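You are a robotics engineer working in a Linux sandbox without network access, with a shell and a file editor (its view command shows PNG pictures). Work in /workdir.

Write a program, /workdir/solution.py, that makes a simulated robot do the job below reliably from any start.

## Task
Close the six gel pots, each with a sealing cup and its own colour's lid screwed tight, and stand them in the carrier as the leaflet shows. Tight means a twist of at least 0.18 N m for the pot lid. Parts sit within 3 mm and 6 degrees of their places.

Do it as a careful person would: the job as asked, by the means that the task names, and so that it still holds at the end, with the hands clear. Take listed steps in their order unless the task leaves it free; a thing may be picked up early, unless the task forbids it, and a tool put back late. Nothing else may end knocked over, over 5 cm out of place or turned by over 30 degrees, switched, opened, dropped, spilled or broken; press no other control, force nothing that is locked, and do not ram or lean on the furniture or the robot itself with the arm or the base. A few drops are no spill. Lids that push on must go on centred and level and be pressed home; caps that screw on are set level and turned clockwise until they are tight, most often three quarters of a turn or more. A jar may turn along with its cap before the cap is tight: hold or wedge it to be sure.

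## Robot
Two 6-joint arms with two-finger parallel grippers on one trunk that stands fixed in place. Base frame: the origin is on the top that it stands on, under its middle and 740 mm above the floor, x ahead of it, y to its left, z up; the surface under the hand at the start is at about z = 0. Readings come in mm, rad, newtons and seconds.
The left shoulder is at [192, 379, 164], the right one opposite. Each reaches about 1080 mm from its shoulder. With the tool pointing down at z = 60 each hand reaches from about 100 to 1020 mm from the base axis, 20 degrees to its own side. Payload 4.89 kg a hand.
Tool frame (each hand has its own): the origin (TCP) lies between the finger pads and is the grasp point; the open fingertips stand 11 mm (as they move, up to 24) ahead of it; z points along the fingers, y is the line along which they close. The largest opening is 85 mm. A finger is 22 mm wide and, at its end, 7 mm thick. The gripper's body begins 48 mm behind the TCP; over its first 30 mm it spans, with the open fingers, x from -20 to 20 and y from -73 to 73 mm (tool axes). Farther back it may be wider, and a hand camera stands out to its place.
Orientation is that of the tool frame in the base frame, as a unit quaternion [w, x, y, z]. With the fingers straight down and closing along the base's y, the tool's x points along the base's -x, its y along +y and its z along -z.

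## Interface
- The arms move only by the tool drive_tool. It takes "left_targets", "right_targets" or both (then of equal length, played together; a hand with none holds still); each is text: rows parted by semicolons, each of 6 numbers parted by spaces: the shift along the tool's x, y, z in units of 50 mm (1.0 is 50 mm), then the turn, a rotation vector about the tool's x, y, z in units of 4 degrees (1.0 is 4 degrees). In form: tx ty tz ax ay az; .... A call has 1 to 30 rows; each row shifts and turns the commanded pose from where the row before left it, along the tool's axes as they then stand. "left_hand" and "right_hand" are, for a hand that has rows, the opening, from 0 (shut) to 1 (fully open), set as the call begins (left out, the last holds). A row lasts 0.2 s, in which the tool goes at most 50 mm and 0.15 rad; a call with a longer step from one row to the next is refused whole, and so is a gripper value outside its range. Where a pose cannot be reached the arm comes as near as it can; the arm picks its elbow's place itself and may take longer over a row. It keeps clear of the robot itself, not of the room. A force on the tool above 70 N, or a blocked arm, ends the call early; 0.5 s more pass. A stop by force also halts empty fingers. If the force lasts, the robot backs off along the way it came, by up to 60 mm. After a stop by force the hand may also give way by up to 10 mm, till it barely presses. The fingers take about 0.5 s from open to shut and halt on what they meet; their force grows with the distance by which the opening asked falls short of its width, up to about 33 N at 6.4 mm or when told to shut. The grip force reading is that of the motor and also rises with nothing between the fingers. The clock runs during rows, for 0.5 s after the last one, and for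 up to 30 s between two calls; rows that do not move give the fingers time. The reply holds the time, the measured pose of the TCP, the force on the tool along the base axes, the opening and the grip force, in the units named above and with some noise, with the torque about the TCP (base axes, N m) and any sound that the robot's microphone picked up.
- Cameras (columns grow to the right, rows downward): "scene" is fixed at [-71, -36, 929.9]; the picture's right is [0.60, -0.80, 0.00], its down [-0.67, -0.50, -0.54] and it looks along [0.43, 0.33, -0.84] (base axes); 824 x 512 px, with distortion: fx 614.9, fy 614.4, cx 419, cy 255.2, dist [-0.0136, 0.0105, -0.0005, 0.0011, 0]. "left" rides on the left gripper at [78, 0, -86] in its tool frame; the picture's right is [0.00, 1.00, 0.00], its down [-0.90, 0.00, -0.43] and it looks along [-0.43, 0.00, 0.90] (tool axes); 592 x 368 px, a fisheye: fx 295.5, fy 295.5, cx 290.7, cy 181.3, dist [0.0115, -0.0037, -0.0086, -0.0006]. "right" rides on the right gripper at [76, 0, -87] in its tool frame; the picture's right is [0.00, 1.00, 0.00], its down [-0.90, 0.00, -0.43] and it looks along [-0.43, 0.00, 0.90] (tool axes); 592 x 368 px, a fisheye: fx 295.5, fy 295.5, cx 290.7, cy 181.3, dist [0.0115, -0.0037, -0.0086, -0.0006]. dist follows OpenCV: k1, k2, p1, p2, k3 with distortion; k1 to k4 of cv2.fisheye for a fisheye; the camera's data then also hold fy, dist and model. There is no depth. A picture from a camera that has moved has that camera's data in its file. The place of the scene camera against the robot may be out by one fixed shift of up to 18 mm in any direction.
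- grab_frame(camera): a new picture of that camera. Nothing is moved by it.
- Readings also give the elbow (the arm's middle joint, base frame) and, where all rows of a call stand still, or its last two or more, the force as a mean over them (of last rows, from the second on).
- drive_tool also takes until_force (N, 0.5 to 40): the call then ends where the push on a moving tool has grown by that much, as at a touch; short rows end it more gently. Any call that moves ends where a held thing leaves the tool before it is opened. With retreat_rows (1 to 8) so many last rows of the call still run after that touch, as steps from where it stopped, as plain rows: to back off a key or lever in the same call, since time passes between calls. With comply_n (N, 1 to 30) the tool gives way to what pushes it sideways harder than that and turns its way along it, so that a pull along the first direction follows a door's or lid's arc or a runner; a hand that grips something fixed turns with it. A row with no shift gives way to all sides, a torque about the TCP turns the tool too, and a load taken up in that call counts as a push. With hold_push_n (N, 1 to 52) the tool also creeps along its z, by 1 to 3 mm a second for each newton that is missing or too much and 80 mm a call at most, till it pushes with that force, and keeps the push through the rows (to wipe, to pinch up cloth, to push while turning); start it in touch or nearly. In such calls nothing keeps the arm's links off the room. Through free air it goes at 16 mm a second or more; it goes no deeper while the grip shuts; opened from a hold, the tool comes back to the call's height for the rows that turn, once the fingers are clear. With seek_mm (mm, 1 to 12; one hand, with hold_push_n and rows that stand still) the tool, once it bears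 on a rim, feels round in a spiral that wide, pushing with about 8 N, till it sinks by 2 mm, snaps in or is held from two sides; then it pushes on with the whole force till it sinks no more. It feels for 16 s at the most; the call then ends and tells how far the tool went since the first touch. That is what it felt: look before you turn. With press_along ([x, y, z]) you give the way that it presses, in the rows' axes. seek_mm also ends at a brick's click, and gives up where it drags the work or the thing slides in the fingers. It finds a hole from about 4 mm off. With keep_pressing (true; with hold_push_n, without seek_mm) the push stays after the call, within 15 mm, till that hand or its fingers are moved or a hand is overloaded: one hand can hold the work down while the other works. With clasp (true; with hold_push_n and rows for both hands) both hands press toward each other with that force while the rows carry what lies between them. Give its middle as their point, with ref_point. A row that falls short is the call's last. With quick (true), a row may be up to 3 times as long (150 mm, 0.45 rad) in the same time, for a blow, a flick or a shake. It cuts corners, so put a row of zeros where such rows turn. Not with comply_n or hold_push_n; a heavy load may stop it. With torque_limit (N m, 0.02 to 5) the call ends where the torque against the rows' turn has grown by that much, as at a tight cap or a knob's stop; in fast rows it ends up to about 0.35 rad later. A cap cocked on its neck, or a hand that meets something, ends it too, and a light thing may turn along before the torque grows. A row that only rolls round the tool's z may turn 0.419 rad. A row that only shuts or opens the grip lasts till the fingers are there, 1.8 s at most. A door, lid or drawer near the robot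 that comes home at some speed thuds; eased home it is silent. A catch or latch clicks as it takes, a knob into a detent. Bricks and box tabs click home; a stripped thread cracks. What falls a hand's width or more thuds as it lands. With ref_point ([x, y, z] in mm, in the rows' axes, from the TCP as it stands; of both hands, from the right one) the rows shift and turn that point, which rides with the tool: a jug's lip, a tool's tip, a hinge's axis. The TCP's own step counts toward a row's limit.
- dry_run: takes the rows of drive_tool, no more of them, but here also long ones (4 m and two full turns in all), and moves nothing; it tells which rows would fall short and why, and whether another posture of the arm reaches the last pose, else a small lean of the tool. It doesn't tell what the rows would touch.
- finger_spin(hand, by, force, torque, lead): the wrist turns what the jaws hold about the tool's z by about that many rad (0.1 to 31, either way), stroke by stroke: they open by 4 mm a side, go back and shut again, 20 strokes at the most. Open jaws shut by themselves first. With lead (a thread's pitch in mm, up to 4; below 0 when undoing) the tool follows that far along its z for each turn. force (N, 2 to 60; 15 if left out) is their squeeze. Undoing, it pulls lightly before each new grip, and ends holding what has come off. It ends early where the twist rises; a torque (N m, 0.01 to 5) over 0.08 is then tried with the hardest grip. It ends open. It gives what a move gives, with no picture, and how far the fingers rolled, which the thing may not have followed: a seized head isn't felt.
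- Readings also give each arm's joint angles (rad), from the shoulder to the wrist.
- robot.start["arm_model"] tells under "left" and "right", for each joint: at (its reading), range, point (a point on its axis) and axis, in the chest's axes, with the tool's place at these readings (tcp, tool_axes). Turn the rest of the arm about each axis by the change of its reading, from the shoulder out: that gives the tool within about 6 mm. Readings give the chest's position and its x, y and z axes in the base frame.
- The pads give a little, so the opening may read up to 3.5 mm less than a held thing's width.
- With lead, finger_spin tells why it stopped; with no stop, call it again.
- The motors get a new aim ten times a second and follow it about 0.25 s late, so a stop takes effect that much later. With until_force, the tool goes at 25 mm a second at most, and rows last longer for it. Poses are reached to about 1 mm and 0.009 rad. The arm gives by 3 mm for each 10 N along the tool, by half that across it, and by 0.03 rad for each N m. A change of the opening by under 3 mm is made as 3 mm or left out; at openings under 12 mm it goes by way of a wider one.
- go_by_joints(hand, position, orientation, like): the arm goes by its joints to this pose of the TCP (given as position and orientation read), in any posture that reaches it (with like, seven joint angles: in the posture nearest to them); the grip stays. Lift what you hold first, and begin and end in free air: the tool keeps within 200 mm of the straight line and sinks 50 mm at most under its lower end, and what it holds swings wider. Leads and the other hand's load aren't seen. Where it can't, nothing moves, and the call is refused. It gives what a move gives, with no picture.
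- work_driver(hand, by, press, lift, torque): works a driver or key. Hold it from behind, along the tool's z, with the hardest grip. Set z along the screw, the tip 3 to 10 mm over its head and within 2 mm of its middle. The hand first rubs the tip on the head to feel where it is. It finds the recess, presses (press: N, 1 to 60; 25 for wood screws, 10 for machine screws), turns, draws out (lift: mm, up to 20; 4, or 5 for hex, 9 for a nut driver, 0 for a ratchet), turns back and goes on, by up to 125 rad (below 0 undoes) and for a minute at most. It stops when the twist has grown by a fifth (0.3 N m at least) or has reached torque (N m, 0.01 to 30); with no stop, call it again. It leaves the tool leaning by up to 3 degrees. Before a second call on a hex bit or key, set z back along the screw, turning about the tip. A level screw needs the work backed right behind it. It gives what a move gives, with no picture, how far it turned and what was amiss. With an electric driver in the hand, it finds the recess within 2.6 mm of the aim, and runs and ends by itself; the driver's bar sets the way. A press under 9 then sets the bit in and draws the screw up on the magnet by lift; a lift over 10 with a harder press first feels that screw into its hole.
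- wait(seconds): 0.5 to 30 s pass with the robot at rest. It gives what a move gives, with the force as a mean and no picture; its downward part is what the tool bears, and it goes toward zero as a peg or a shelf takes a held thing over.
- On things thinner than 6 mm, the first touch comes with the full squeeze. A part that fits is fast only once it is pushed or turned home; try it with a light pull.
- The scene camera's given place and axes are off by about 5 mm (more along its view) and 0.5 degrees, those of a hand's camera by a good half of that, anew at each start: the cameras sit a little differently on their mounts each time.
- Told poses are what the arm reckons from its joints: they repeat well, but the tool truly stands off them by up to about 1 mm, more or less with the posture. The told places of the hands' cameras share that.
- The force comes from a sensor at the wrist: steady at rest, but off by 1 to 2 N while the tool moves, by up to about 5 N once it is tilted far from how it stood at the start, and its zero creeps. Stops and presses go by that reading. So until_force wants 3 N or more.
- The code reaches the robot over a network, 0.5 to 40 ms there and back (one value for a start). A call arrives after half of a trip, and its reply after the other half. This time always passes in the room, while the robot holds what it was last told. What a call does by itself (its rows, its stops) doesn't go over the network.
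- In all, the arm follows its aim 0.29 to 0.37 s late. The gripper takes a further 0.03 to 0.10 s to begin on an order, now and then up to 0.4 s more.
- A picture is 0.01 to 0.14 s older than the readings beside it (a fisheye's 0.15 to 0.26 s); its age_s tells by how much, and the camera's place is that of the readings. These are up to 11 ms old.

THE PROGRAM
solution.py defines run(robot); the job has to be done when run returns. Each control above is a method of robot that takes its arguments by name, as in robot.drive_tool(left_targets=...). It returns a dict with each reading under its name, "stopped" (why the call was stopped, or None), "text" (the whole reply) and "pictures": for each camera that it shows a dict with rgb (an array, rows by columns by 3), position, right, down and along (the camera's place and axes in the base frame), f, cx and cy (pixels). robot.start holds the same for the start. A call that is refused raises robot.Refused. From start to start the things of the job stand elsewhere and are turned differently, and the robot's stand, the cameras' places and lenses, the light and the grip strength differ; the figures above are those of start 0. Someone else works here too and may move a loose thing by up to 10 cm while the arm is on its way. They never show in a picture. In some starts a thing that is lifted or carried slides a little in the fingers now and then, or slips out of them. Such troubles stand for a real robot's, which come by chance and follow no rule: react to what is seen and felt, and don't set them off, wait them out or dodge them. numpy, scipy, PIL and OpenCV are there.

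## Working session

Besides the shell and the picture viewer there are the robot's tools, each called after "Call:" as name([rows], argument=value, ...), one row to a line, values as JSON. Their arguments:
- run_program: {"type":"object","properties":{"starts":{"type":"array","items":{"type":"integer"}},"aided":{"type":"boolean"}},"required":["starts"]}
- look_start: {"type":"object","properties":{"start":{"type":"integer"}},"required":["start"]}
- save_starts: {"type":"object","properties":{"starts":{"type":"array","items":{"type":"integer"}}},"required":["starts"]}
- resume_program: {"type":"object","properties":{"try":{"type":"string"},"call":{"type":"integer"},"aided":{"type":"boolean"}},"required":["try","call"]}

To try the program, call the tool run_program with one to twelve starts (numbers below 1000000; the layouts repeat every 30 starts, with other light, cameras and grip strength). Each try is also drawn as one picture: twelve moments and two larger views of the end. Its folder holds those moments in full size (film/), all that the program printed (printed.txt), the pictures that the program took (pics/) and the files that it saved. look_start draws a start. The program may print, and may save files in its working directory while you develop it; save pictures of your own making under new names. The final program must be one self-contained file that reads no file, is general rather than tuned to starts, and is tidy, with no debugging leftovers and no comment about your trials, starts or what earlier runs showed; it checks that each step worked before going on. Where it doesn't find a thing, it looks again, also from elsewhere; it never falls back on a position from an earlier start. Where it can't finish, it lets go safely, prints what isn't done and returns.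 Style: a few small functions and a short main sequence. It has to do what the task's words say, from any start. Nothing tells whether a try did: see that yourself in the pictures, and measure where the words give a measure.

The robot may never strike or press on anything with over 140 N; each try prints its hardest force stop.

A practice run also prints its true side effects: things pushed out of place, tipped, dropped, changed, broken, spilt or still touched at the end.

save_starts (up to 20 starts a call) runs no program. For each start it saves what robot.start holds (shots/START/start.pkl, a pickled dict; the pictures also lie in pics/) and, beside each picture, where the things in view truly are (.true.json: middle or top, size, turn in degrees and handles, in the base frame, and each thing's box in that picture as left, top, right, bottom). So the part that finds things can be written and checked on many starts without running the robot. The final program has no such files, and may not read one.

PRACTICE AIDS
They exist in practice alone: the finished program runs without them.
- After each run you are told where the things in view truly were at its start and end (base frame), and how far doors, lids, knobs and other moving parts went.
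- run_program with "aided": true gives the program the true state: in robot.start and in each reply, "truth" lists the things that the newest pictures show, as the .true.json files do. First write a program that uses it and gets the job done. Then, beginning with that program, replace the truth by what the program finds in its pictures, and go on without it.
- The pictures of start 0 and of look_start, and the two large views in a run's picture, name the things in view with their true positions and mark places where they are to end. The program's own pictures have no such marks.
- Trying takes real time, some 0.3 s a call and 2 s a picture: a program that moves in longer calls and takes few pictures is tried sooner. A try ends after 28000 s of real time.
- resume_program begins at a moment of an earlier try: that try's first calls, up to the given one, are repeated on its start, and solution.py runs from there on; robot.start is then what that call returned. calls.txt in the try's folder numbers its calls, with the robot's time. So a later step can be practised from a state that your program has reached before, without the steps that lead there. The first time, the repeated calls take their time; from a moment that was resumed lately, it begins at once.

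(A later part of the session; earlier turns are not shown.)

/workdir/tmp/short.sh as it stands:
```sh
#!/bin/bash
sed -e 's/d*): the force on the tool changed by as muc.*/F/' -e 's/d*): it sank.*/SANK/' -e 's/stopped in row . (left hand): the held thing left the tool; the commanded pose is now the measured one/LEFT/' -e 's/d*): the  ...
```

Call:
run_program(starts=[3,4,7,8,10,13,14,18,22,23,25,28], aided=true)

```text
start 3: the program ran to its end; ended at 1178 s after 707 calls; force stops 0; side effects: none; picture: runs/022_start3/film.png
truly, at the start (base frame, mm): peach gel pot middle [490.0, 475.0, 26.0], turned 70.0 degrees; sealing cup middle [242.0, 445.0, 12.0], turned 0.0 degrees; peach gel pot middle [375.0, 550.0, 26.0], turned -90.0 degrees; sealing cup middle [221.0, 77.0, 12.0], turned -55.0 degrees; lime gel pot middle [391.0, 727.0, 18.0], turned 10.0 degrees; sealing cup middle [269.0, 668.0, 10.0], turned -35.0 degrees; lime gel pot middle [375.0, 480.0, 26.0], turned -115.0 degrees; sealing cup middle [230.0, 159.0, 12.0], turned 83.0 degrees; plum gel pot middle [450.0, 550.0, 26.0], turned -90.0 degrees; sealing cup middle [231.0, 565.0, 12.0], turned -73.0 degrees; plum gel pot middle [375.0, 620.0, 26.0], turned -65.0 degrees; sealing cup middle [238.0, -7.0, 12.0], turned -96.0 degrees; pot lid middle [450.0, 50.0, 15.0], turned -90.0 degrees; pot lid middle [375.0, -20.0, 15.0], turned -90.0 degrees; pot lid middle [455.0, 131.0, 15.0], turned 76.0 degrees; pot lid middle [375.0, 50.0, 15.0], turned -90.0 degrees
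truly, at the end (base frame, mm): peach gel pot middle [414.0, 378.0, 32.0], turned 68.0 degrees; peach gel pot middle [336.0, 377.0, 32.0], turned -36.0 degrees; lime gel pot middle [336.0, 299.0, 32.0], turned 23.0 degrees; lime gel pot middle [415.0, 299.0, 32.0], turned -69.0 degrees; plum gel pot middle [415.0, 222.0, 32.0], turned -94.0 degrees; plum gel pot middle [338.0, 221.0, 32.0], turned -66.0 degrees; pot lid middle [414.0, 378.0, 48.0], turned 174.0 degrees; pot lid middle [336.0, 377.0, 48.0], turned -177.0 degrees; pot lid middle [415.0, 299.0, 48.0], turned 11.0 degrees; pot lid middle [336.0, 299.0, 48.0], turned -133.0 degrees; pot lid middle [338.0, 221.0, 48.0], turned -121.0 degrees; pot lid middle [415.0, 222.0, 48.0], turned -144.0 degrees; pot carrier middle [368.0, 299.0, 16.0], turned -90.0 degrees; body gel board middle [361.0, 300.0, 4.0], turned -90.0 degrees; leaflet middle [639.0, 292.0, 133.0], turned -90.0 degrees

start 4: the program ran to its end; ended at 1112 s after 694 calls; force stops 0; side effects: none; picture: runs/022_start4/film.png
truly, at the start (base frame, mm): peach gel pot middle [599.0, 538.0, 18.0], turned -36.0 degrees; sealing cup middle [298.0, 465.0, 12.0], turned -90.0 degrees; peach gel pot middle [375.0, 550.0, 26.0], turned -90.0 degrees; sealing cup middle [205.0, 136.0, 12.0], turned -17.0 degrees; lime gel pot middle [443.0, 752.0, 18.0], turned 99.0 degrees; sealing cup middle [280.0, 612.0, 12.0], turned 3.0 degrees; lime gel pot middle [375.0, 480.0, 26.0], turned -115.0 degrees; sealing cup middle [285.0, 123.0, 12.0], turned -157.0 degrees; plum gel pot middle [459.0, 558.0, 26.0], turned 50.0 degrees; sealing cup middle [212.0, 574.0, 12.0], turned -5.0 degrees; plum gel pot middle [375.0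, 620.0, 26.0], turned -65.0 degrees; sealing cup middle [211.0, 37.0, 12.0], turned 18.0 degrees; pot lid middle [451.0, 31.0, 15.0], turned 2.0 degrees; pot lid middle [292.0, -79.0, 11.0], turned 121.0 degrees; pot lid middle [450.0, 120.0, 15.0], turned -90.0 degrees; pot lid middle [375.0, 50.0, 15.0], turned -90.0 degrees
truly, at the end (base frame, mm): peach gel pot middle [340.0, 377.0, 32.0], turned -37.0 degrees; peach gel pot middle [418.0, 377.0, 32.0], turned -49.0 degrees; lime gel pot middle [339.0, 299.0, 32.0], turned 108.0 degrees; lime gel pot middle [418.0, 300.0, 32.0], turned -72.0 degrees; plum gel pot middle [339.0, 221.0, 32.0], turned 54.0 degrees; plum gel pot middle [417.0, 221.0, 32.0], turned -67.0 degrees; pot lid middle [418.0, 377.0, 48.0], turned -97.0 degrees; pot lid middle [340.0, 377.0, 48.0], turned 24.0 degrees; pot lid middle [418.0, 300.0, 48.0], turned 173.0 degrees; pot lid middle [339.0, 299.0, 48.0], turned -178.0 degrees; pot lid middle [339.0, 221.0, 48.0], turned 168.0 degrees; pot lid middle [417.0, 221.0, 48.0], turned -141.0 degrees; pot carrier middle [371.0, 300.0, 16.0], turned -90.0 degrees; body gel board middle [360.0, 300.0, 4.0], turned -90.0 degrees; leaflet middle [644.0, 258.0, 133.0], turned -92.0 degrees

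start 7: the program ran to its end; ended at 1121 s after 670 calls; force stops 0; side effects: none; picture: runs/022_start7/film.png
truly, at the start (base frame, mm): peach gel pot middle [450.0, 480.0, 26.0], turned -115.0 degrees; sealing cup middle [298.0, 465.0, 12.0], turned -90.0 degrees; peach gel pot middle [375.0, 550.0, 26.0], turned -90.0 degrees; sealing cup middle [211.0, -46.0, 12.0], turned -124.0 degrees; lime gel pot middle [531.0, 700.0, 18.0], turned 145.0 degrees; sealing cup middle [203.0, 488.0, 12.0], turned -124.0 degrees; lime gel pot middle [375.0, 480.0, 26.0], turned -115.0 degrees; sealing cup middle [298.0, 69.0, 12.0], turned -90.0 degrees; plum gel pot middle [476.0, 602.0, 26.0], turned -15.0 degrees; sealing cup middle [279.0, 568.0, 12.0], turned 56.0 degrees; plum gel pot middle [375.0, 620.0, 26.0], turned -65.0 degrees; sealing cup middle [221.0, 101.0, 12.0], turned -61.0 degrees; pot lid middle [450.0, 50.0, 15.0], turned -90.0 degrees; pot lid middle [383.0, -50.0, 15.0], turned 89.0 degrees; pot lid middle [450.0, 120.0, 15.0], turned -90.0 degrees; pot lid middle [375.0, 50.0, 15.0], turned -90.0 degrees
truly, at the end (base frame, mm): peach gel pot middle [421.0, 381.0, 32.0], turned -113.0 degrees; peach gel pot middle [343.0, 381.0, 32.0], turned -45.0 degrees; lime gel pot middle [343.0, 303.0, 32.0], turned 145.0 degrees; lime gel pot middle [421.0, 303.0, 32.0], turned -66.0 degrees; plum gel pot middle [420.0, 226.0, 32.0], turned -15.0 degrees; plum gel pot middle [343.0, 226.0, 32.0], turned -64.0 degrees; pot lid middle [421.0, 381.0, 48.0], turned 177.0 degrees; pot lid middle [343.0, 381.0, 48.0], turned -6.0 degrees; pot lid middle [421.0, 303.0, 48.0], turned -135.0 degrees; pot lid middle [343.0, 303.0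, 48.0], turned 176.0 degrees; pot lid middle [343.0, 226.0, 48.0], turned 176.0 degrees; pot lid middle [420.0, 226.0, 48.0], turned -140.0 degrees; pot carrier middle [374.0, 303.0, 16.0], turned -90.0 degrees; body gel board middle [361.0, 300.0, 4.0], turned -90.0 degrees; leaflet middle [635.0, 300.0, 133.0], turned -90.0 degrees

start 8: the program ran to its end; ended at 1082 s after 691 calls; force stops 0; side effects: none; picture: runs/022_start8/film.png
truly, at the start (base frame, mm): peach gel pot middle [532.0, 574.0, 24.0], turned -20.0 degrees; sealing cup middle [207.0, 573.0, 12.0], turned -155.0 degrees; peach gel pot middle [375.0, 550.0, 26.0], turned -90.0 degrees; sealing cup middle [212.0, 39.0, 12.0], turned 73.0 degrees; lime gel pot middle [437.0, 749.0, 18.0], turned 144.0 degrees; sealing cup middle [249.0, 652.0, 12.0], turned -136.0 degrees; lime gel pot middle [375.0, 480.0, 26.0], turned -115.0 degrees; sealing cup middle [205.0, 108.0, 12.0], turned -79.0 degrees; plum gel pot middle [470.0, 486.0, 26.0], turned 90.0 degrees; sealing cup middle [206.0, 456.0, 12.0], turned -85.0 degrees; plum gel pot middle [375.0, 620.0, 26.0], turned -65.0 degrees; sealing cup middle [298.0, 3.0, 12.0], turned -90.0 degrees; pot lid middle [472.0, 51.0, 15.0], turned 79.0 degrees; pot lid middle [268.0, -77.0, 11.0], turned 85.0 degrees; pot lid middle [450.0, 120.0, 15.0], turned -90.0 degrees; pot lid middle [375.0, 50.0, 15.0], turned -90.0 degrees
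truly, at the end (base frame, mm): peach gel pot middle [337.0, 380.0, 32.0], turned -24.0 degrees; peach gel pot middle [415.0, 380.0, 32.0], turned -92.0 degrees; lime gel pot middle [337.0, 301.0, 32.0], turned 141.0 degrees; lime gel pot middle [415.0, 302.0, 32.0], turned -74.0 degrees; plum gel pot middle [414.0, 225.0, 32.0], turned 88.0 degrees; plum gel pot middle [336.0, 225.0, 32.0], turned -21.0 degrees; pot lid middle [415.0, 380.0, 48.0], turned -15.0 degrees; pot lid middle [337.0, 380.0, 48.0], turned -14.0 degrees; pot lid middle [415.0, 302.0, 48.0], turned -165.0 degrees; pot lid middle [337.0, 301.0, 48.0], turned 172.0 degrees; pot lid middle [336.0, 225.0, 48.0], turned -164.0 degrees; pot lid middle [414.0, 225.0, 48.0], turned -141.0 degrees; pot carrier middle [369.0, 302.0, 16.0], turned -90.0 degrees; body gel board middle [360.0, 300.0, 4.0], turned -90.0 degrees; leaflet middle [643.0, 309.0, 133.0], turned -91.0 degrees

start 10: the program ran to its end; ended at 1193 s after 719 calls; force stops 0; side effects: none; picture: runs/022_start10/film.png
truly, at the start (base frame, mm): peach gel pot middle [531.0, 473.0, 24.0], turned -37.0 degrees; sealing cup middle [230.0, 398.0, 12.0], turned -163.0 degrees; peach gel pot middle [375.0, 450.0, 26.0], turned -90.0 degrees; sealing cup middle [225.0, -104.0, 12.0], turned -99.0 degrees; lime gel pot middle [453.0, 558.0, 26.0], turned -97.0 degrees; sealing cup middle [233.0, 546.0, 12.0], turned -99.0 degrees; lime gel pot middle [375.0, 380.0, 26.0], turned -115.0 degrees; sealing cup middle [215.0, 42.0, 12.0], turned 42.0 degrees; plum gel pot middle [450.0, 450.0, 26.0], turned -90.0 degrees; sealing cup middle [304.0, 401.0, 12.0], turned -84.0 degrees; plum gel pot middle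 [375.0, 520.0, 26.0], turned -65.0 degrees; sealing cup middle [299.0, 27.0, 12.0], turned -13.0 degrees; pot lid middle [450.0, -50.0, 15.0], turned -90.0 degrees; pot lid middle [193.0, -203.0, 7.0], turned -168.0 degrees; pot lid middle [480.0, 27.0, 15.0], turned 59.0 degrees; pot lid middle [375.0, -50.0, 15.0], turned -90.0 degrees
truly, at the end (base frame, mm): peach gel pot middle [337.0, 276.0, 32.0], turned -41.0 degrees; peach gel pot middle [414.0, 276.0, 32.0], turned -42.0 degrees; lime gel pot middle [337.0, 197.0, 32.0], turned -95.0 degrees; lime gel pot middle [416.0, 198.0, 32.0], turned -63.0 degrees; plum gel pot middle [416.0, 120.0, 32.0], turned -92.0 degrees; plum gel pot middle [337.0, 120.0, 32.0], turned -67.0 degrees; pot lid middle [414.0, 276.0, 48.0], turned 177.0 degrees; pot lid middle [337.0, 276.0, 48.0], turned 95.0 degrees; pot lid middle [416.0, 198.0, 48.0], turned -30.0 degrees; pot lid middle [337.0, 197.0, 48.0], turned 174.0 degrees; pot lid middle [337.0, 120.0, 48.0], turned -132.0 degrees; pot lid middle [416.0, 120.0, 48.0], turned -141.0 degrees; pot carrier middle [369.0, 198.0, 16.0], turned -90.0 degrees; body gel board middle [360.0, 200.0, 4.0], turned -90.0 degrees; leaflet middle [643.0, 205.0, 133.0], turned -89.0 degrees

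start 13: the program ran to its end; ended at 1095 s after 679 calls; force stops 0; side effects: none; picture: runs/022_start13/film.png
truly, at the start (base frame, mm): peach gel pot middle [463.0, 472.0, 26.0], turned -96.0 degrees; sealing cup middle [298.0, 465.0, 12.0], turned -90.0 degrees; peach gel pot middle [375.0, 550.0, 26.0], turned -90.0 degrees; sealing cup middle [292.0, 99.0, 12.0], turned 177.0 degrees; lime gel pot middle [502.0, 630.0, 26.0], turned 82.0 degrees; sealing cup middle [242.0, 546.0, 12.0], turned 66.0 degrees; lime gel pot middle [375.0, 480.0, 26.0], turned -115.0 degrees; sealing cup middle [302.0, -63.0, 11.0], turned 0.0 degrees; plum gel pot middle [425.0, 760.0, 18.0], turned -86.0 degrees; sealing cup middle [236.0, 636.0, 12.0], turned 46.0 degrees; plum gel pot middle [375.0, 620.0, 26.0], turned -65.0 degrees; sealing cup middle [223.0, 97.0, 12.0], turned -129.0 degrees; pot lid middle [450.0, 50.0, 15.0], turned -90.0 degrees; pot lid middle [385.0, -54.0, 15.0], turned -100.0 degrees; pot lid middle [450.0, 120.0, 15.0], turned -90.0 degrees; pot lid middle [375.0, 50.0, 15.0], turned -90.0 degrees
truly, at the end (base frame, mm): peach gel pot middle [416.0, 383.0, 32.0], turned -82.0 degrees; peach gel pot middle [339.0, 383.0, 32.0], turned -49.0 degrees; lime gel pot middle [339.0, 305.0, 32.0], turned 81.0 degrees; lime gel pot middle [416.0, 305.0, 32.0], turned -72.0 degrees; plum gel pot middle [339.0, 227.0, 32.0], turned -86.0 degrees; plum gel pot middle [417.0, 227.0, 32.0], turned -63.0 degrees; pot lid middle [416.0, 383.0, 48.0], turned 175.0 degrees; pot lid middle [339.0, 383.0, 48.0], turned 161.0 degrees; pot lid middle [416.0, 305.0, 48.0], turned -140.0 degrees; pot lid middle [339.0, 305.0,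 48.0], turned 175.0 degrees; pot lid middle [339.0, 227.0, 48.0], turned -5.0 degrees; pot lid middle [417.0, 227.0, 48.0], turned -139.0 degrees; pot carrier middle [370.0, 304.0, 16.0], turned -90.0 degrees; body gel board middle [360.0, 301.0, 4.0], turned -90.0 degrees; leaflet middle [637.0, 321.0, 133.0], turned -89.0 degrees

start 14: the program ran to its end; ended at 1177 s after 709 calls; force stops 0; side effects: none; picture: runs/022_start14/film.png
truly, at the start (base frame, mm): peach gel pot middle [498.0, 441.0, 26.0], turned 179.0 degrees; sealing cup middle [237.0, 643.0, 12.0], turned -83.0 degrees; peach gel pot middle [375.0, 550.0, 26.0], turned -90.0 degrees; sealing cup middle [223.0, 185.0, 12.0], turned -100.0 degrees; lime gel pot middle [603.0, 672.0, 18.0], turned 87.0 degrees; sealing cup middle [233.0, 465.0, 12.0], turned -7.0 degrees; lime gel pot middle [375.0, 480.0, 26.0], turned -115.0 degrees; sealing cup middle [293.0, -39.0, 12.0], turned -113.0 degrees; plum gel pot middle [534.0, 583.0, 23.0], turned 23.0 degrees; sealing cup middle [232.0, 547.0, 12.0], turned -78.0 degrees; plum gel pot middle [358.0, 651.0, 26.0], turned -22.0 degrees; sealing cup middle [201.0, -9.0, 12.0], turned 13.0 degrees; pot lid middle [456.0, -68.0, 13.0], turned -177.0 degrees; pot lid middle [258.0, -130.0, 7.0], turned -36.0 degrees; pot lid middle [450.0, 120.0, 15.0], turned -90.0 degrees; pot lid middle [375.0, 50.0, 15.0], turned -90.0 degrees
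truly, at the end (base frame, mm): peach gel pot middle [416.0, 381.0, 32.0], turned -179.0 degrees; peach gel pot middle [338.0, 381.0, 32.0], turned -89.0 degrees; lime gel pot middle [338.0, 303.0, 32.0], turned 85.0 degrees; lime gel pot middle [416.0, 303.0, 32.0], turned -68.0 degrees; plum gel pot middle [416.0, 225.0, 32.0], turned 30.0 degrees; plum gel pot middle [338.0, 225.0, 32.0], turned -14.0 degrees; pot lid middle [416.0, 381.0, 48.0], turned 92.0 degrees; pot lid middle [338.0, 381.0, 48.0], turned -129.0 degrees; pot lid middle [416.0, 303.0, 48.0], turned 178.0 degrees; pot lid middle [338.0, 303.0, 48.0], turned 175.0 degrees; pot lid middle [338.0, 225.0, 48.0], turned -144.0 degrees; pot lid middle [416.0, 225.0, 48.0], turned -117.0 degrees; pot carrier middle [370.0, 302.0, 16.0], turned -90.0 degrees; body gel board middle [360.0, 301.0, 4.0], turned -90.0 degrees; leaflet middle [635.0, 300.0, 133.0], turned -90.0 degrees

start 18: the program ran to its end; ended at 1180 s after 734 calls; force stops 0; side effects: none; picture: runs/022_start18/film.png
truly, at the start (base frame, mm): peach gel pot middle [459.0, 537.0, 26.0], turned -116.0 degrees; sealing cup middle [298.0, 465.0, 12.0], turned -90.0 degrees; peach gel pot middle [375.0, 550.0, 26.0], turned -90.0 degrees; sealing cup middle [274.0, 52.0, 12.0], turned 133.0 degrees; lime gel pot middle [538.0, 712.0, 18.0], turned -2.0 degrees; sealing cup middle [212.0, 559.0, 12.0], turned 105.0 degrees; lime gel pot middle [375.0, 480.0, 26.0], turned -115.0 degrees; sealing cup middle [275.0, -62.0, 12.0], turned -79.0 degrees; plum gel pot middle [598.0, 586.0, 18.0], turned -169.0 degrees; sealing cup middle [231.0, 487.0, 12.0], turned 120.0 degrees; plum gel pot middle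 [375.0, 620.0, 26.0], turned -65.0 degrees; sealing cup middle [212.0, 182.0, 12.0], turned 114.0 degrees; pot lid middle [450.0, 50.0, 15.0], turned -90.0 degrees; pot lid middle [375.0, -20.0, 15.0], turned -90.0 degrees; pot lid middle [450.0, 120.0, 15.0], turned -90.0 degrees; pot lid middle [375.0, 50.0, 15.0], turned -90.0 degrees
truly, at the end (base frame, mm): peach gel pot middle [338.0, 379.0, 32.0], turned -116.0 degrees; peach gel pot middle [416.0, 379.0, 32.0], turned -42.0 degrees; lime gel pot middle [339.0, 301.0, 32.0], turned -2.0 degrees; lime gel pot middle [417.0, 301.0, 32.0], turned -68.0 degrees; plum gel pot middle [339.0, 222.0, 32.0], turned -174.0 degrees; plum gel pot middle [418.0, 223.0, 32.0], turned -61.0 degrees; pot lid middle [416.0, 379.0, 48.0], turned -179.0 degrees; pot lid middle [338.0, 379.0, 48.0], turned 175.0 degrees; pot lid middle [417.0, 301.0, 48.0], turned -138.0 degrees; pot lid middle [339.0, 301.0, 48.0], turned -141.0 degrees; pot lid middle [339.0, 222.0, 48.0], turned -167.0 degrees; pot lid middle [418.0, 223.0, 48.0], turned -136.0 degrees; pot carrier middle [371.0, 301.0, 16.0], turned -90.0 degrees; body gel board middle [360.0, 300.0, 4.0], turned -90.0 degrees; leaflet middle [648.0, 307.0, 133.0], turned -90.0 degrees

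start 22: the program ran to its end; ended at 1123 s after 676 calls; force stops 0; side effects: none; picture: runs/022_start22/film.png
truly, at the start (base frame, mm): peach gel pot middle [583.0, 621.0, 18.0], turned 74.0 degrees; sealing cup middle [219.0, 538.0, 12.0], turned 60.0 degrees; peach gel pot middle [375.0, 550.0, 26.0], turned -90.0 degrees; sealing cup middle [242.0, 134.0, 12.0], turned 87.0 degrees; lime gel pot middle [421.0, 718.0, 18.0], turned -150.0 degrees; sealing cup middle [202.0, 464.0, 12.0], turned -95.0 degrees; lime gel pot middle [375.0, 480.0, 26.0], turned -115.0 degrees; sealing cup middle [220.0, 44.0, 12.0], turned -117.0 degrees; plum gel pot middle [490.0, 514.0, 26.0], turned 177.0 degrees; sealing cup middle [266.0, 621.0, 12.0], turned -27.0 degrees; plum gel pot middle [375.0, 620.0, 26.0], turned -65.0 degrees; sealing cup middle [297.0, 45.0, 12.0], turned -54.0 degrees; pot lid middle [450.0, 50.0, 15.0], turned -90.0 degrees; pot lid middle [377.0, -51.0, 15.0], turned 137.0 degrees; pot lid middle [450.0, 120.0, 15.0], turned -90.0 degrees; pot lid middle [375.0, 50.0, 15.0], turned -90.0 degrees
truly, at the end (base frame, mm): peach gel pot middle [341.0, 377.0, 32.0], turned 79.0 degrees; peach gel pot middle [419.0, 377.0, 32.0], turned -48.0 degrees; lime gel pot middle [341.0, 299.0, 32.0], turned -146.0 degrees; lime gel pot middle [418.0, 298.0, 32.0], turned -73.0 degrees; plum gel pot middle [418.0, 221.0, 32.0], turned -176.0 degrees; plum gel pot middle [340.0, 220.0, 32.0], turned -66.0 degrees; pot lid middle [419.0, 377.0, 48.0], turned 173.0 degrees; pot lid middle [341.0, 377.0, 48.0], turned 41.0 degrees; pot lid middle [418.0, 298.0, 48.0], turned -142.0 degrees; pot lid middle [341.0, 299.0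, 48.0], turned 180.0 degrees; pot lid middle [340.0, 220.0, 48.0], turned 96.0 degrees; pot lid middle [418.0, 221.0, 48.0], turned -142.0 degrees; pot carrier middle [372.0, 299.0, 16.0], turned -90.0 degrees; body gel board middle [360.0, 300.0, 4.0], turned -90.0 degrees; leaflet middle [635.0, 300.0, 133.0], turned -90.0 degrees

start 23: the program ran to its end; ended at 909 s after 612 calls; force stops 0; side effects: none; picture: runs/022_start23/film.png
truly, at the start (base frame, mm): peach gel pot middle [450.0, 480.0, 26.0], turned -115.0 degrees; sealing cup middle [242.0, 439.0, 12.0], turned -13.0 degrees; peach gel pot middle [375.0, 550.0, 26.0], turned -90.0 degrees; sealing cup middle [227.0, 182.0, 12.0], turned -124.0 degrees; lime gel pot middle [450.0, 620.0, 26.0], turned -65.0 degrees; sealing cup middle [259.0, 556.0, 12.0], turned -66.0 degrees; lime gel pot middle [497.0, 344.0, 26.0], turned -88.0 degrees; sealing cup middle [229.0, 33.0, 12.0], turned 163.0 degrees; plum gel pot middle [545.0, 655.0, 18.0], turned -6.0 degrees; sealing cup middle [296.0, 653.0, 12.0], turned -96.0 degrees; plum gel pot middle [371.0, 636.0, 26.0], turned -24.0 degrees; sealing cup middle [298.0, 3.0, 12.0], turned -90.0 degrees; pot lid middle [387.0, -32.0, 15.0], turned 98.0 degrees; pot lid middle [304.0, -82.0, 11.0], turned 23.0 degrees; pot lid middle [450.0, 120.0, 15.0], turned -90.0 degrees; pot lid middle [375.0, 50.0, 15.0], turned -90.0 degrees
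truly, at the end (base frame, mm): peach gel pot middle [415.0, 376.0, 32.0], turned -114.0 degrees; sealing cup middle [415.0, 376.0, 49.0], turned -12.0 degrees; peach gel pot middle [337.0, 376.0, 32.0], turned -88.0 degrees; sealing cup middle [415.0, 300.0, 47.0], turned -123.0 degrees; lime gel pot middle [337.0, 299.0, 32.0], turned -65.0 degrees; sealing cup middle [339.0, 374.0, 51.0], turned -73.0 degrees; lime gel pot middle [415.0, 300.0, 32.0], turned -88.0 degrees; sealing cup middle [337.0, 299.0, 47.0], turned 163.0 degrees; plum gel pot middle [415.0, 222.0, 32.0], turned -7.0 degrees; sealing cup middle [338.0, 222.0, 47.0], turned -96.0 degrees; plum gel pot middle [337.0, 222.0, 32.0], turned -24.0 degrees; sealing cup middle [415.0, 222.0, 47.0], turned -90.0 degrees; pot lid middle [387.0, -32.0, 15.0], turned 98.0 degrees; pot lid middle [304.0, -83.0, 11.0], turned 23.0 degrees; pot lid middle [450.0, 120.0, 15.0], turned -90.0 degrees; pot lid middle [375.0, 50.0, 15.0], turned -90.0 degrees
Stopped: the white cup isn't where it was
Not done: the lime place of the far row lacks its lid
Not done: the lime place of the near row lacks its lid
Not done: the plum place of the far row lacks its lid
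Not done: the plum place of the near row lacks its lid
Not done: the peach place of the far row lacks its lid
Not done: the peach place of the near row lacks its cup, lid

start 25: the program ran to its end; ended at 1178 s after 722 calls; force stops 0; side effects: none; picture: runs/022_start25/film.png
truly, at the start (base frame, mm): peach gel pot middle [565.0, 701.0, 18.0], turned 128.0 degrees; sealing cup middle [217.0, 546.0, 12.0], turned -89.0 degrees; peach gel pot middle [375.0, 550.0, 26.0], turned -90.0 degrees; sealing cup middle [207.0, -17.0, 12.0], turned -3.0 degrees; lime gel pot middle [492.0, 496.0, 26.0], turned -113.0 degrees; sealing cup middle [291.0, 549.0, 12.0], turned 126.0 degrees; lime gel pot middle [375.0, 480.0, 26.0], turned -115.0 degrees; sealing cup middle [201.0, 177.0, 12.0], turned -37.0 degrees; plum gel pot middle [388.0, 762.0, 18.0], turned 90.0 degrees; sealing cup middle [296.0, 638.0, 12.0], turned -163.0 degrees; plum gel pot middle [375.0, 620.0, 26.0], turned -65.0 degrees; sealing cup middle [219.0, 54.0, 12.0], turned 31.0 degrees; pot lid middle [430.0, -57.0, 15.0], turned 12.0 degrees; pot lid middle [335.0, -76.0, 11.0], turned 49.0 degrees; pot lid middle [450.0, 120.0, 15.0], turned -90.0 degrees; pot lid middle [375.0, 50.0, 15.0], turned -90.0 degrees
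truly, at the end (base frame, mm): peach gel pot middle [339.0, 380.0, 32.0], turned 130.0 degrees; peach gel pot middle [417.0, 381.0, 32.0], turned -32.0 degrees; lime gel pot middle [341.0, 301.0, 32.0], turned -110.0 degrees; lime gel pot middle [419.0, 303.0, 32.0], turned -66.0 degrees; plum gel pot middle [342.0, 224.0, 32.0], turned 86.0 degrees; plum gel pot middle [420.0, 225.0, 32.0], turned -61.0 degrees; pot lid middle [417.0, 381.0, 48.0], turned -76.0 degrees; pot lid middle [339.0, 380.0, 48.0], turned -45.0 degrees; pot lid middle [419.0, 303.0, 48.0], turned 177.0 degrees; pot lid middle [341.0, 301.0, 48.0], turned 179.0 degrees; pot lid middle [342.0, 224.0, 48.0], turned -15.0 degrees; pot lid middle [420.0, 225.0, 48.0], turned -133.0 degrees; pot carrier middle [372.0, 302.0, 16.0], turned -89.0 degrees; body gel board middle [361.0, 300.0, 4.0], turned -90.0 degrees; leaflet middle [641.0, 357.0, 133.0], turned -90.0 degrees

start 28: the program ran to its end; ended at 1138 s after 727 calls; force stops 0; side effects: none; picture: runs/022_start28/film.png
truly, at the start (base frame, mm): peach gel pot middle [450.0, 480.0, 26.0], turned -115.0 degrees; sealing cup middle [207.0, 485.0, 12.0], turned -157.0 degrees; peach gel pot middle [375.0, 550.0, 26.0], turned -90.0 degrees; sealing cup middle [206.0, 177.0, 12.0], turned -2.0 degrees; lime gel pot middle [539.0, 626.0, 22.0], turned 27.0 degrees; sealing cup middle [203.0, 559.0, 12.0], turned -144.0 degrees; lime gel pot middle [375.0, 480.0, 26.0], turned -115.0 degrees; sealing cup middle [214.0, -14.0, 12.0], turned 7.0 degrees; plum gel pot middle [542.0, 736.0, 18.0], turned -88.0 degrees; sealing cup middle [283.0, 619.0, 12.0], turned -136.0 degrees; plum gel pot middle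 [371.0, 672.0, 24.0], turned -50.0 degrees; sealing cup middle [279.0, 101.0, 12.0], turned 34.0 degrees; pot lid middle [450.0, 50.0, 15.0], turned -90.0 degrees; pot lid middle [235.0, -112.0, 7.0], turned 121.0 degrees; pot lid middle [450.0, 120.0, 15.0], turned -90.0 degrees; pot lid middle [375.0, 50.0, 15.0], turned -90.0 degrees
truly, at the end (base frame, mm): peach gel pot middle [418.0, 379.0, 32.0], turned -119.0 degrees; peach gel pot middle [340.0, 378.0, 32.0], turned -96.0 degrees; lime gel pot middle [340.0, 299.0, 32.0], turned 46.0 degrees; lime gel pot middle [417.0, 301.0, 32.0], turned -72.0 degrees; plum gel pot middle [418.0, 222.0, 32.0], turned -85.0 degrees; plum gel pot middle [340.0, 221.0, 32.0], turned -47.0 degrees; pot lid middle [418.0, 379.0, 48.0], turned -143.0 degrees; pot lid middle [340.0, 378.0, 48.0], turned 21.0 degrees; pot lid middle [417.0, 301.0, 48.0], turned -141.0 degrees; pot lid middle [340.0, 299.0, 48.0], turned -178.0 degrees; pot lid middle [340.0, 221.0, 48.0], turned 179.0 degrees; pot lid middle [418.0, 222.0, 48.0], turned -138.0 degrees; pot carrier middle [371.0, 300.0, 16.0], turned -90.0 degrees; body gel board middle [360.0, 300.0, 4.0], turned -90.0 degrees; leaflet middle [643.0, 295.0, 133.0], turned -89.0 degrees
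```

```bash
cd /workdir; grep -vE "^grasp|^  in hand" runs/022_start23/log.txt | bash tmp/short.sh | head -150
```

```text
calib [369.9 301.4 24. -0. ] 1.0 [-0. 0.5 -0.5] [ 0.1 0.1 -0.5]
survey [6, 6, 6]
 seen 0 lime 0 [415.3 301.8] -hole [-0.6 -0. ] 0.99 0.97 
 lowered [-0.3 0. 0. ] [ 0.1 -0.6 0.2] d): the force on the to
 seen 1 lime 0 [415.1 302.1] -hole [-0.6 0.5] 1.0 1.0 pot[414. 300. 32.]
 seen 0 peach 0 [415. 379.8] -hole [-0.6 -0. ] 1.0 0.92 
 lowered [ 0.4 -0.2 0.3] [ 0. -0.3 0.5] d): the force on the to
 seen 1 peach 0 [415.4 380.1] -hole [0.1 0.1] 1.0 1.0 pot[415. 378. 32.]
 seen 0 peach 1 [337.8 380. ] -hole [-0.2 -0.1] 0.96 0.97 
 lowered [-0.2 0.3 0.3] [-0.3 -0.2 0.3] d): the force on the to
 seen 1 peach 1 [338. 380.4] -hole [0.1 0.5] 1.0 1.0 pot[337. 379. 32.]
 seen 0 lime 1 [337.7 301.9] -hole [-0.2 -0.1] 0.96 0.98 
 lowered [-0.4 -0.2 0.5] [0.4 0. 0.6] d): the force on the to
 seen 1 lime 1 [337.5 302.2] -hole [-0.2 0.5] 1.0 1.0 pot[337. 301. 32.]
 seen 0 plum 0 [415.5 223.7] -hole [-0.2 -0.1] 0.98 0.97 
 lowered [ 0.1 -0.2 0.1] [-0.5 0. 0.5] d): the force on the to
 seen 1 plum 0 [415.4 224.2] -hole [-0.6 0.4] 1.0 1.0 pot[414. 222. 32.]
 seen 0 plum 1 [337.4 223.6] -hole [-0.4 -0.1] 0.95 0.88 
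 lowered [ 0.7 0.7 -0.2] [ 0.3 -0.4 0.8] d): the force on the to
 seen 1 plum 1 [338. 224.1] -hole [0.1 0.5] 1.0 1.0 pot[337. 222. 32.]
 seen 1 lime 0 [415.3 302.4] -hole [-0.6 0.5] 1.0 1.0 pot[414. 300. 32.]
 lowered [ 0.2 -0.3 3.5] [-0.5 -0.2 0.7] ): the force on the too
 cup touch [-0.4 0.2 3.8] 35.6
 pressed 20 [-1.8 -0.1 18.2] [-1.1 0.6 1.4] 36.0
 pressed 33 [-1.7 -0.5 33.4] [-1. 1. -0.3] 33.5
 seen 2 lime 0 [415.8 302.3] -hole [-0.1 0.7] 1.0 1.0 cup[415. 301. 47.] pot[415. 300. 32.]
 seen 1 lime 1 [338. 302.3] -hole [-0.3 0.5] 0.97 1.0 pot[337. 301. 32.]
 lowered [0.4 0.2 5.4] [-0.2 -0.5 0.3] ): the force on the too
 cup touch [0. 0.5 5.9] 35.6
 pressed 20 [-3. 1.7 18.5] [0.5 1. 4.8] 32.4
 pressed 33 [-0.4 -1.4 32.9] [-0.1 1.7 0.1] 32.8
 seen 2 lime 1 [338.3 302.1] -hole [0.2 0.3] 0.97 1.0 pot[337. 300. 32.] cup[337. 300. 47.]
 seen 1 plum 0 [415.7 224.1] -hole [-0.4 0.5] 1.0 1.0 pot[415. 222. 32.]
 lowered [ 0.2 -0.2 5.4] [-0.3 0. 0.5] ): the force on the too
 cup touch [-0.1 0.1 5.6] 35.6
 pressed 20 [-3.1 1.7 20.3] [-0.9 0.8 -0.2] 36.7
 pressed 33 [-0.2 1. 5.2] [-1.1 1.7 0.8] 30.2
 pressed 42 [-0.2 1. 5.2] [-1.1 1.7 0.8] 30.2
 pressed 50 [-0.2 1. 5.2] [-1.1 1.7 0.8] 30.2
 seen 2 plum 0 [416.1 224.6] -hole [0. 0.9] 1.0 1.0 pot[415. 222. 32.] cup[415. 223. 47.]
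 seen 1 plum 1 [338.1 224.3] -hole [0. 0.5] 0.96 1.0 pot[337. 222. 32.]
 lowered [ 0.4 -0.4 3.6] [-0.3 -0.2 0.6] ): the force on the too
 cup touch [0.3 0.2 4.1] 35.3
 pressed 20 [-0.5 1.5 18.1] [0.2 0.5 2.2] 33.8
 pressed 33 [ 0.2 -0.7 33. ] [ 0.2 1.3 -0.2] 34.9
 seen 2 plum 1 [338.5 224.2] -hole [0.4 0.4] 0.97 1.0 cup[338. 222. 47.] pot[337. 223. 32.]
SETBACK the white cup has to be stood level and taken afresh [252.8 440.9 78. ] 44.6
 set down white cup [0.4 0.4 0.1] 44.6
 seen 1 peach 0 [415.7 380. ] -hole [0.1 0.1] 0.83 1.0 pot[415. 378. 32.]
 lowered [ 0.4 -0.5 5.8] [ 0.1 -0.3 0.9] ): the force on the too
 sought [ 0.3 -3. 3.4] [7.4 5.7 7.5] 
 cup touch [-0.3 0.3 5.7] 35.3
 pressed 20 [-0.1 -2.2 18.1] [-0.6 0.5 -1.5] 37.1
 pressed 33 [-0.4 -2.1 32.8] [-0.6 0.4 -1.9] 38.9
 seen 2 peach 0 [416. 378.2] -hole [ 0.2 -1. ] 0.83 1.0 pot[415. 377. 32.] cup[415. 376. 49.]t4
SETBACK the white cup has to be stood level and taken afresh [270.1 557.9 78.2] 44.6
 set down white cup [ 0.6 0.7 -0.3] 44.6
 seen 1 peach 1 [338.1 380. ] -hole [0.1 0.6] 0.87 1.0 pot[337. 378. 32.]
 lowered [ 0.7 -0.4 5.6] [ 0.3 -0.6 0.3] ): the force on the too
 sought [ 0.5 -6.2 4.9] [6.3 7.3 9.7] 
 cup touch [0.3 0.3 9.9] 35.6
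SETBACK the cup sits cocked [338.6 373. 73.1] 42.5
SETBACK the white cup isn't where it was [320.3 306.5 150.2] 85.3
survey [0, 0, 6]
SETBACK no white cup is to be seen [311.2 36.4 279.9] 85.3
survey [0, 0, 6]
SETBACK no white cup is to be seen [396. 628.3 279.1] 85.3
survey [0, 0, 6]
SETBACK no white cup is to be seen [319.9 -57.8 279.8] 85.3
survey [0, 0, 6]
SETBACK no white cup is to be seen [421.2 708. 279. ] 85.3
survey [0, 0, 6]
SETBACK no white cup is to be seen [274.5 -81.9 279.1] 85.3
survey [0, 0, 6]
SETBACK no white cup is to be seen [463.4 665. 279.6] 85.3
survey [0, 0, 6]
SETBACK no white cup is to be seen [257.7 6.9 280.4] 85.3
survey [0, 0, 6]
SETBACK no white cup is to be seen [445. 576.8 280.1] 85.3
survey [0, 0, 6]
SETBACK no white cup is to be seen [300.5 47.7 279.9] 85.3
survey [0, 0, 6]
SETBACK no white cup is to be seen [400.4 604.2 279.8] 85.3
survey [0, 0, 6]
SETBACK no white cup is to be seen [324.3 -34.2 280.2] 85.3
survey [0, 0, 6]
SETBACK no white cup is to be seen [410. 697. 279.5] 85.3
survey [0, 0, 6]
SETBACK no white cup is to be seen [285.4 -88.3 280. ] 85.3
survey [0, 0, 6]
SETBACK no white cup is to be seen [457.3 685.8 279.8] 85.3
survey [0, 0, 6]
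SETBACK no white cup is to be seen [255.5 -16.5 280.3] 85.3
survey [0, 0, 6]
SETBACK no white cup is to be seen [455. 591. 279.9] 85.3
survey [0, 1, 6]
SETBACK the white cup isn't where it was [ 499.6 -264.3 150.6] 85.3
```

```bash
cd /workdir && for d in runs/022_*; do [ $d = runs/022_start23 ] && continue; echo "== $d"; grep -E "SETBACK|SOUND|!stop|missed|survey|sought" $d/log.txt | bash tmp/short.sh; done
```

```text
== runs/022_start10
survey [7, 6, 5]
 sought [-3.6 -1.7 4. ] [-1. -0.7 1.3] SANK
SETBACK the peach pot has to be stood level and taken afresh [532. 473.3 85.9] 50.0
 sought [-2.2 -0.8 3.7] [ 7. -0.9 7.7] 
SETBACK the white cup has to be stood level and taken afresh [313.8 400. 78.4] 44.8
SETBACK the white cup has to be stood level and taken afresh [240.3 397.5 78.9] 45.1
SETBACK the white cup has to be stood level and taken afresh [242.9 546.9 78.4] 44.0
 sought [-1.5 1.9 4.6] [ 0.3 -1.7 1.6] SANK
 sought [-0.9 2.7 3.2] [ 1. -1.7 1.6] SANK
 sought [-1.4 -1.2 3.4] [0.2 0.3 1.4] SANK
SETBACK the plum lid has to be stood level and taken afresh [527.7 -76.4 75.3] 52.4
 sought [0.4 1.5 3.2] [-0.5 -0.4 2.4] SANK
== runs/022_start13
survey [6, 6, 6]
SETBACK the white cup has to be stood level and taken afresh [305.6 472.3 78.6] 44.9
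 sought [0.8 0.6 2.1] [ 5.9 -9.4 7.8] 
SETBACK the white cup has to be stood level and taken afresh [252.6 546.8 77.9] 45.6
SETBACK the white cup has to be stood level and taken afresh [302.2 -64.2 77.2] 45.6
 sought [ 1. -3. 2.6] [-0.6 -0.2 1.6] SANK
 sought [-2.4 -2.6 3. ] [-0.4 -0.2 0.6] SANK
 sought [-1.8 2.1 3.2] [0.8 0. 1.6] SANK
== runs/022_start14
survey [6, 6, 5]
 !stop LEFT [534.6 583.4 86. ] 13.9
SETBACK the plum pot slipped out of the fingers [534.6 583.4 86. ] 13.9
SETBACK the plum pot isn't where it was [499.6 533.8 150. ] 85.2
SETBACK the white cup has to be stood level and taken afresh [243.3 465.5 78.1] 45.1
 sought [-1.3 1.8 2.7] [ 0.8 -0.6 0.2] SANK
SETBACK the white cup has to be stood level and taken afresh [242.8 548.7 78.5] 45.1
 sought [ 0.5 -3. 3. ] [-0.5 0.2 1. ] SANK
SETBACK the peach lid has to be stood level and taken afresh [455.8 -69.2 75.6] 52.4
 sought [ 1.7 -2.5 4. ] [-1.9 0.9 1.4] SANK
 sought [ 0.9 -1.9 3.6] [-0.3 -1.1 0.8] SANK
SETBACK the plum lid has to be stood level and taken afresh [528.9 33.6 75.8] 52.0
 sought [-0.7 -0.9 3. ] [ 1.5 -5.2 7.7] 
== runs/022_start18
survey [6, 6, 6]
 sought [-2.1 -0.2 5.3] [-1. -0.6 0.3] SANK
 !stop LEFT [471.6 549.2 106.7] 0.0
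SETBACK the plum pot slipped out of the fingers [471.6 549.2 106.7] 0.0
SETBACK the plum pot isn't where it was [439.5 501.5 149.4] 85.3
 sought [-3.6 0.7 3.6] [-1.6 -1.4 0.7] SANK
SETBACK the white cup has to be stood level and taken afresh [305. 470.6 78.4] 44.8
SETBACK the white cup has to be stood level and taken afresh [240.9 486.6 78.5] 45.1
SETBACK the white cup has to be stood level and taken afresh [221.3 559.3 78.6] 45.6
 sought [0.5 1.7 3.6] [ 0.1 -1.4 -0.4] SANK
SETBACK the white cup has to be stood level and taken afresh [274. -65.6 78.3] 44.3
 sought [-1.1 -0.9 3.5] [-0.3 -0.5 0.3] SANK
 sought [-1.6 -1.6 3.6] [-0.3 -0.9 -0.5] SANK
 sought [-3.1 0.9 4. ] [-0.8 -3.2 0. ] SANK
SETBACK the plum lid has to be stood level and taken afresh [534.5 -19.9 75.8] 52.4
== runs/022_start22
survey [6, 6, 6]
 sought [-1.4 2.6 3.2] [ 2.5 -0.3 7.5] 
SETBACK the white cup has to be stood level and taken afresh [224.2 464.2 74.7] 45.1
SETBACK the white cup has to be stood level and taken afresh [229.8 538.3 78.5] 45.1
 sought [1.8 0.3 2.4] [-2.9 -4.7 9.2] 
 sought [-2.1 -3. 3.7] [0.2 0.8 0.8] SANK
SETBACK the plum lid has to be stood level and taken afresh [495.8 -69.4 75. ] 52.0
== runs/022_start25
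survey [6, 6, 6]
 sought [ 1. -2.3 0.1] [ 0.2 -0.3 -0.2] SANK
 sought [-2. -2.9 0.2] [5.9 3.3 7.3] 
 sought [ 0.8 0.1 -0.4] [ 1.2 -3.5 5.2] 
 !stop LEFT [304.3 45.7 106.1] 42.4
SETBACK the white cup slipped out of the fingers [304.3 45.7 106.1] 42.4
SETBACK the white cup isn't where it was [249.7 63. 150. ] 85.1
SETBACK the white cup has to be stood level and taken afresh [227.7 549.1 78. ] 44.8
 sought [-2.5 0.1 3.5] [ 0.5 -1.5 0.8] SANK
 sought [-1. -2.3 3.4] [-0.5 -1.8 1.8] SANK
 sought [-3.6 -0.7 3.8] [-0.2 0.5 1.4] SANK
SETBACK the peach lid isn't where it was [274.5 -57.3 149.3] 85.1
SETBACK the plum lid has to be stood level and taken afresh [528.6 17.4 76.4] 51.7
survey [0, 0, 1]
SETBACK the peach lid has to be stood level and taken afresh [336.8 -75.6 75.6] 52.4
== runs/022_start28
survey [6, 6, 6]
SETBACK the lime pot has to be stood level and taken afresh [541.1 624.9 84.5] 49.5
SETBACK the plum pot has to be stood level and taken afresh [370.8 671.3 86. ] 49.9
 sought [ 5.5 -0.6 3.1] [1.8 4.3 7. ] 
SETBACK the cup sits cocked [343.3 300. 72.8] 44.4
 sought [ 1.8 -2.7 4.3] [ 1.7 -1.1 0.3] SANK
SETBACK the white cup has to be stood level and taken afresh [229.5 481.1 74.4] 45.5
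SETBACK the white cup has to be stood level and taken afresh [213.6 560.9 79.2] 45.1
 sought [ 0.2 -1.7 3.4] [0.2 0. 0.8] SANK
 sought [-0.7 -2. 3.5] [0.2 0.8 0.1] SANK
 sought [-0.1 -2.5 3.4] [-0.2 0.9 0. ] SANK
== runs/022_start3
survey [6, 6, 6]
 sought [-4.4 0.1 5.8] [ 3.7 -1.5 7. ] 
SETBACK the lime pot rests on the rim [332.8 300.3 54.5] 49.2
 sought [-0.6 -3. 3.7] [6.2 8.3 7.7] 
SETBACK the white cup has to be stood level and taken afresh [252.3 443.7 79.3] 44.4
 sought [-2.3 1.5 2.2] [0.2 0. 0.5] SANK
SETBACK the white cup has to be stood level and taken afresh [241.5 566.4 78.2] 45.2
SETBACK the white cup has to be stood level and taken afresh [270. 669.5 76.4] 44.8
 sought [-2. -1.3 5.1] [ 6.8 6.1 10.1] 
 sought [-1.3 -1.9 3. ] [-1.9 -2.2 0. ] SANK
 sought [ 1.8 -1.8 3.5] [ 0.4 -1.3 0.5] SANK
 sought [-4. 0.4 4. ] [ 0.8 -1.6 1.1] SANK
== runs/022_start4
survey [6, 6, 6]
SETBACK the fingers missed the plum pot [459.5 556.3 138.2] 61.2
SETBACK the plum pot isn't where it was [428.4 507.4 150.8] 85.2
 sought [-0.8 -0.5 4. ] [-0.5 1.1 1.2] SANK
 sought [-0.5 2. 2.3] [ 4.4 -1.9 5.1] 
SETBACK the white cup has to be stood level and taken afresh [306.5 469.4 78.6] 44.8
SETBACK the white cup has to be stood level and taken afresh [222.7 574.3 78.2] 44.8
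 sought [ 1.2 -3.3 3.7] [-0.4 0.2 1.7] SANK
 sought [-2.3 -0.2 3.2] [1.3 1.3 1.4] SANK
SETBACK the peach lid has to be stood level and taken afresh [291. -80.3 75.5] 52.5
== runs/022_start7
survey [6, 6, 6]
 sought [ 1.1 -0.4 1.9] [-1.1 2.7 7. ] 
SETBACK the white cup has to be stood level and taken afresh [305.4 472.5 78.3] 44.7
 sought [0.1 1.9 2.1] [ -1.7 -10.3 8.3] 
 sought [2.6 0.7 3.1] [-6.4 -0.9 10.6] 
SETBACK the white cup has to be stood level and taken afresh [225. 487.2 75.1] 45.5
 sought [-0.6 -2.6 4.3] [0.5 1. 1.6] SANK
== runs/022_start8
survey [6, 6, 6]
SETBACK the peach pot has to be stood level and taken afresh [532.8 575.5 85. ] 50.2
SETBACK the white cup has to be stood level and taken afresh [227.2 456. 75.4] 45.2
SETBACK the white cup has to be stood level and taken afresh [215.9 577.2 78.2] 44.9
SETBACK the peach lid has to be stood level and taken afresh [267.5 -76.6 74.7] 52.1
```

```bash
cd /workdir && sed -n 1,140p runs/022_start23/log.txt | grep -nE "^grasp|in hand|lowered|sought|cup touch|seen 1|seen 2|SETBACK|set down" | bash tmp/short.sh | tail -62
```

```text
33:grasp white cup [227.9 183.1 8. ] [0. 0.] att [0. 0. 0.] 1.0 cup[227. 182. 12.]
34: seen 1 lime 0 [415.3 302.4] -hole [-0.6 0.5] 1.0 1.0 pot[414. 300. 32.]
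35: in hand [0.4 1.5 0.1] 0.84 true cup[457. 302. 84.] [457.4 301.6 83.4] 45.7
36: lowered [ 0.2 -0.3 3.5] [-0.5 -0.2 0.7] ): the force on the too
37: cup touch [-0.4 0.2 3.8] 35.6
40: seen 2 lime 0 [415.8 302.3] -hole [-0.1 0.7] 1.0 1.0 cup[415. 301. 47.] pot[415. 300. 32.]
41:grasp white cup [229.9 33.8 8. ] [0. 0.] att [0. 0. 0.] 1.0 cup[229. 33. 12.]
42: seen 1 lime 1 [338. 302.3] -hole [-0.3 0.5] 0.97 1.0 pot[337. 301. 32.]
43: in hand [-0.4 1.4 0.7] 0.88 true cup[379. 302. 83.] [380.8 301.6 82.5] 44.3
44: lowered [0.4 0.2 5.4] [-0.2 -0.5 0.3] ): the force on the too
45: cup touch [0. 0.5 5.9] 35.6
48: seen 2 lime 1 [338.3 302.1] -hole [0.2 0.3] 0.97 1.0 pot[337. 300. 32.] cup[337. 300. 47.]
49:grasp white cup [298.4 3.8 8. ] [0. 0.] att [0. 0. 0.] 1.0 cup[298. 3. 12.]
50: seen 1 plum 0 [415.7 224.1] -hole [-0.4 0.5] 1.0 1.0 pot[415. 222. 32.]
51: in hand [0.4 1.2 0.4] 0.81 true cup[456. 224. 83.]t1 [456.8 224.4 82.4] 45.7
52: lowered [ 0.2 -0.2 5.4] [-0.3 0. 0.5] ): the force on the too
53: cup touch [-0.1 0.1 5.6] 35.6
58: seen 2 plum 0 [416.1 224.6] -hole [0. 0.9] 1.0 1.0 pot[415. 222. 32.] cup[415. 223. 47.]
59:grasp white cup [296.8 654.5 8. ] [0. 0.] att [0. 0. 0.] 1.0 cup[296. 653. 12.]
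60: seen 1 plum 1 [338.1 224.3] -hole [0. 0.5] 0.96 1.0 pot[337. 222. 32.]
61: in hand [-0.1 1.3 0.5] 0.93 true cup[381. 225. 86.]t1 [382.4 225.2 85.8] 45.4
62: lowered [ 0.4 -0.4 3.6] [-0.3 -0.2 0.6] ): the force on the too
63: cup touch [0.3 0.2 4.1] 35.3
66: seen 2 plum 1 [338.5 224.2] -hole [0.4 0.4] 0.97 1.0 cup[338. 222. 47.] pot[337. 223. 32.]
67:grasp white cup [242.7 440.4 8. ] [0. 0.] att [ 6.3 -1.5 13.9] 1.0 cup[242. 439. 12.]
68:SETBACK the white cup has to be stood level and taken afresh [252.8 440.9 78. ] 44.6
69: set down white cup [0.4 0.4 0.1] 44.6
70:grasp white cup [342. 483.3 8. ] [0. 0.] att [0. 0. 0.] 1.0 cup[341. 482. 12.]
71: seen 1 peach 0 [415.7 380. ] -hole [0.1 0.1] 0.83 1.0 pot[415. 378. 32.]
72: in hand [-0.3 1.4 0.1] 0.86 true cup[459. 380. 84.] [459.6 379.5 84. ] 44.3
73: lowered [ 0.4 -0.5 5.8] [ 0.1 -0.3 0.9] ): the force on the too
74: sought [ 0.3 -3. 3.4] [7.4 5.7 7.5] 
75: cup touch [-0.3 0.3 5.7] 35.3
78: seen 2 peach 0 [416. 378.2] -hole [ 0.2 -1. ] 0.83 1.0 pot[415. 377. 32.] cup[415. 376. 49.]t4
79:grasp white cup [259.8 557.6 8. ] [0. 0.] att [ 4.5 -1.1 14. ] 1.0 cup[259. 556. 12.]
80:SETBACK the white cup has to be stood level and taken afresh [270.1 557.9 78.2] 44.6
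81: set down white cup [ 0.6 0.7 -0.3] 44.6
82:grasp white cup [342.2 558.8 8. ] [0. 0.] att [0. 0. 0.] 1.0 cup[341. 557. 12.]
83: seen 1 peach 1 [338.1 380. ] -hole [0.1 0.6] 0.87 1.0 pot[337. 378. 32.]
84: in hand [-0.2 1.4 0.4] 0.8 true cup[378. 379. 84.] [379.6 379.7 83.9] 45.4
85: lowered [ 0.7 -0.4 5.6] [ 0.3 -0.6 0.3] ): the force on the too
86: sought [ 0.5 -6.2 4.9] [6.3 7.3 9.7] 
87: cup touch [0.3 0.3 9.9] 35.6
88:SETBACK the cup sits cocked [338.6 373. 73.1] 42.5
89:SETBACK the white cup isn't where it was [320.3 306.5 150.2] 85.3
91:SETBACK no white cup is to be seen [311.2 36.4 279.9] 85.3
93:SETBACK no white cup is to be seen [396. 628.3 279.1] 85.3
95:SETBACK no white cup is to be seen [319.9 -57.8 279.8] 85.3
97:SETBACK no white cup is to be seen [421.2 708. 279. ] 85.3
99:SETBACK no white cup is to be seen [274.5 -81.9 279.1] 85.3
101:SETBACK no white cup is to be seen [463.4 665. 279.6] 85.3
103:SETBACK no white cup is to be seen [257.7 6.9 280.4] 85.3
105:SETBACK no white cup is to be seen [445. 576.8 280.1] 85.3
107:SETBACK no white cup is to be seen [300.5 47.7 279.9] 85.3
109:SETBACK no white cup is to be seen [400.4 604.2 279.8] 85.3
111:SETBACK no white cup is to be seen [324.3 -34.2 280.2] 85.3
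113:SETBACK no white cup is to be seen [410. 697. 279.5] 85.3
115:SETBACK no white cup is to be seen [285.4 -88.3 280. ] 85.3
117:SETBACK no white cup is to be seen [457.3 685.8 279.8] 85.3
119:SETBACK no white cup is to be seen [255.5 -16.5 280.3] 85.3
121:SETBACK no white cup is to be seen [455. 591. 279.9] 85.3
123:SETBACK the white cup isn't where it was [ 499.6 -264.3 150.6] 85.3
```

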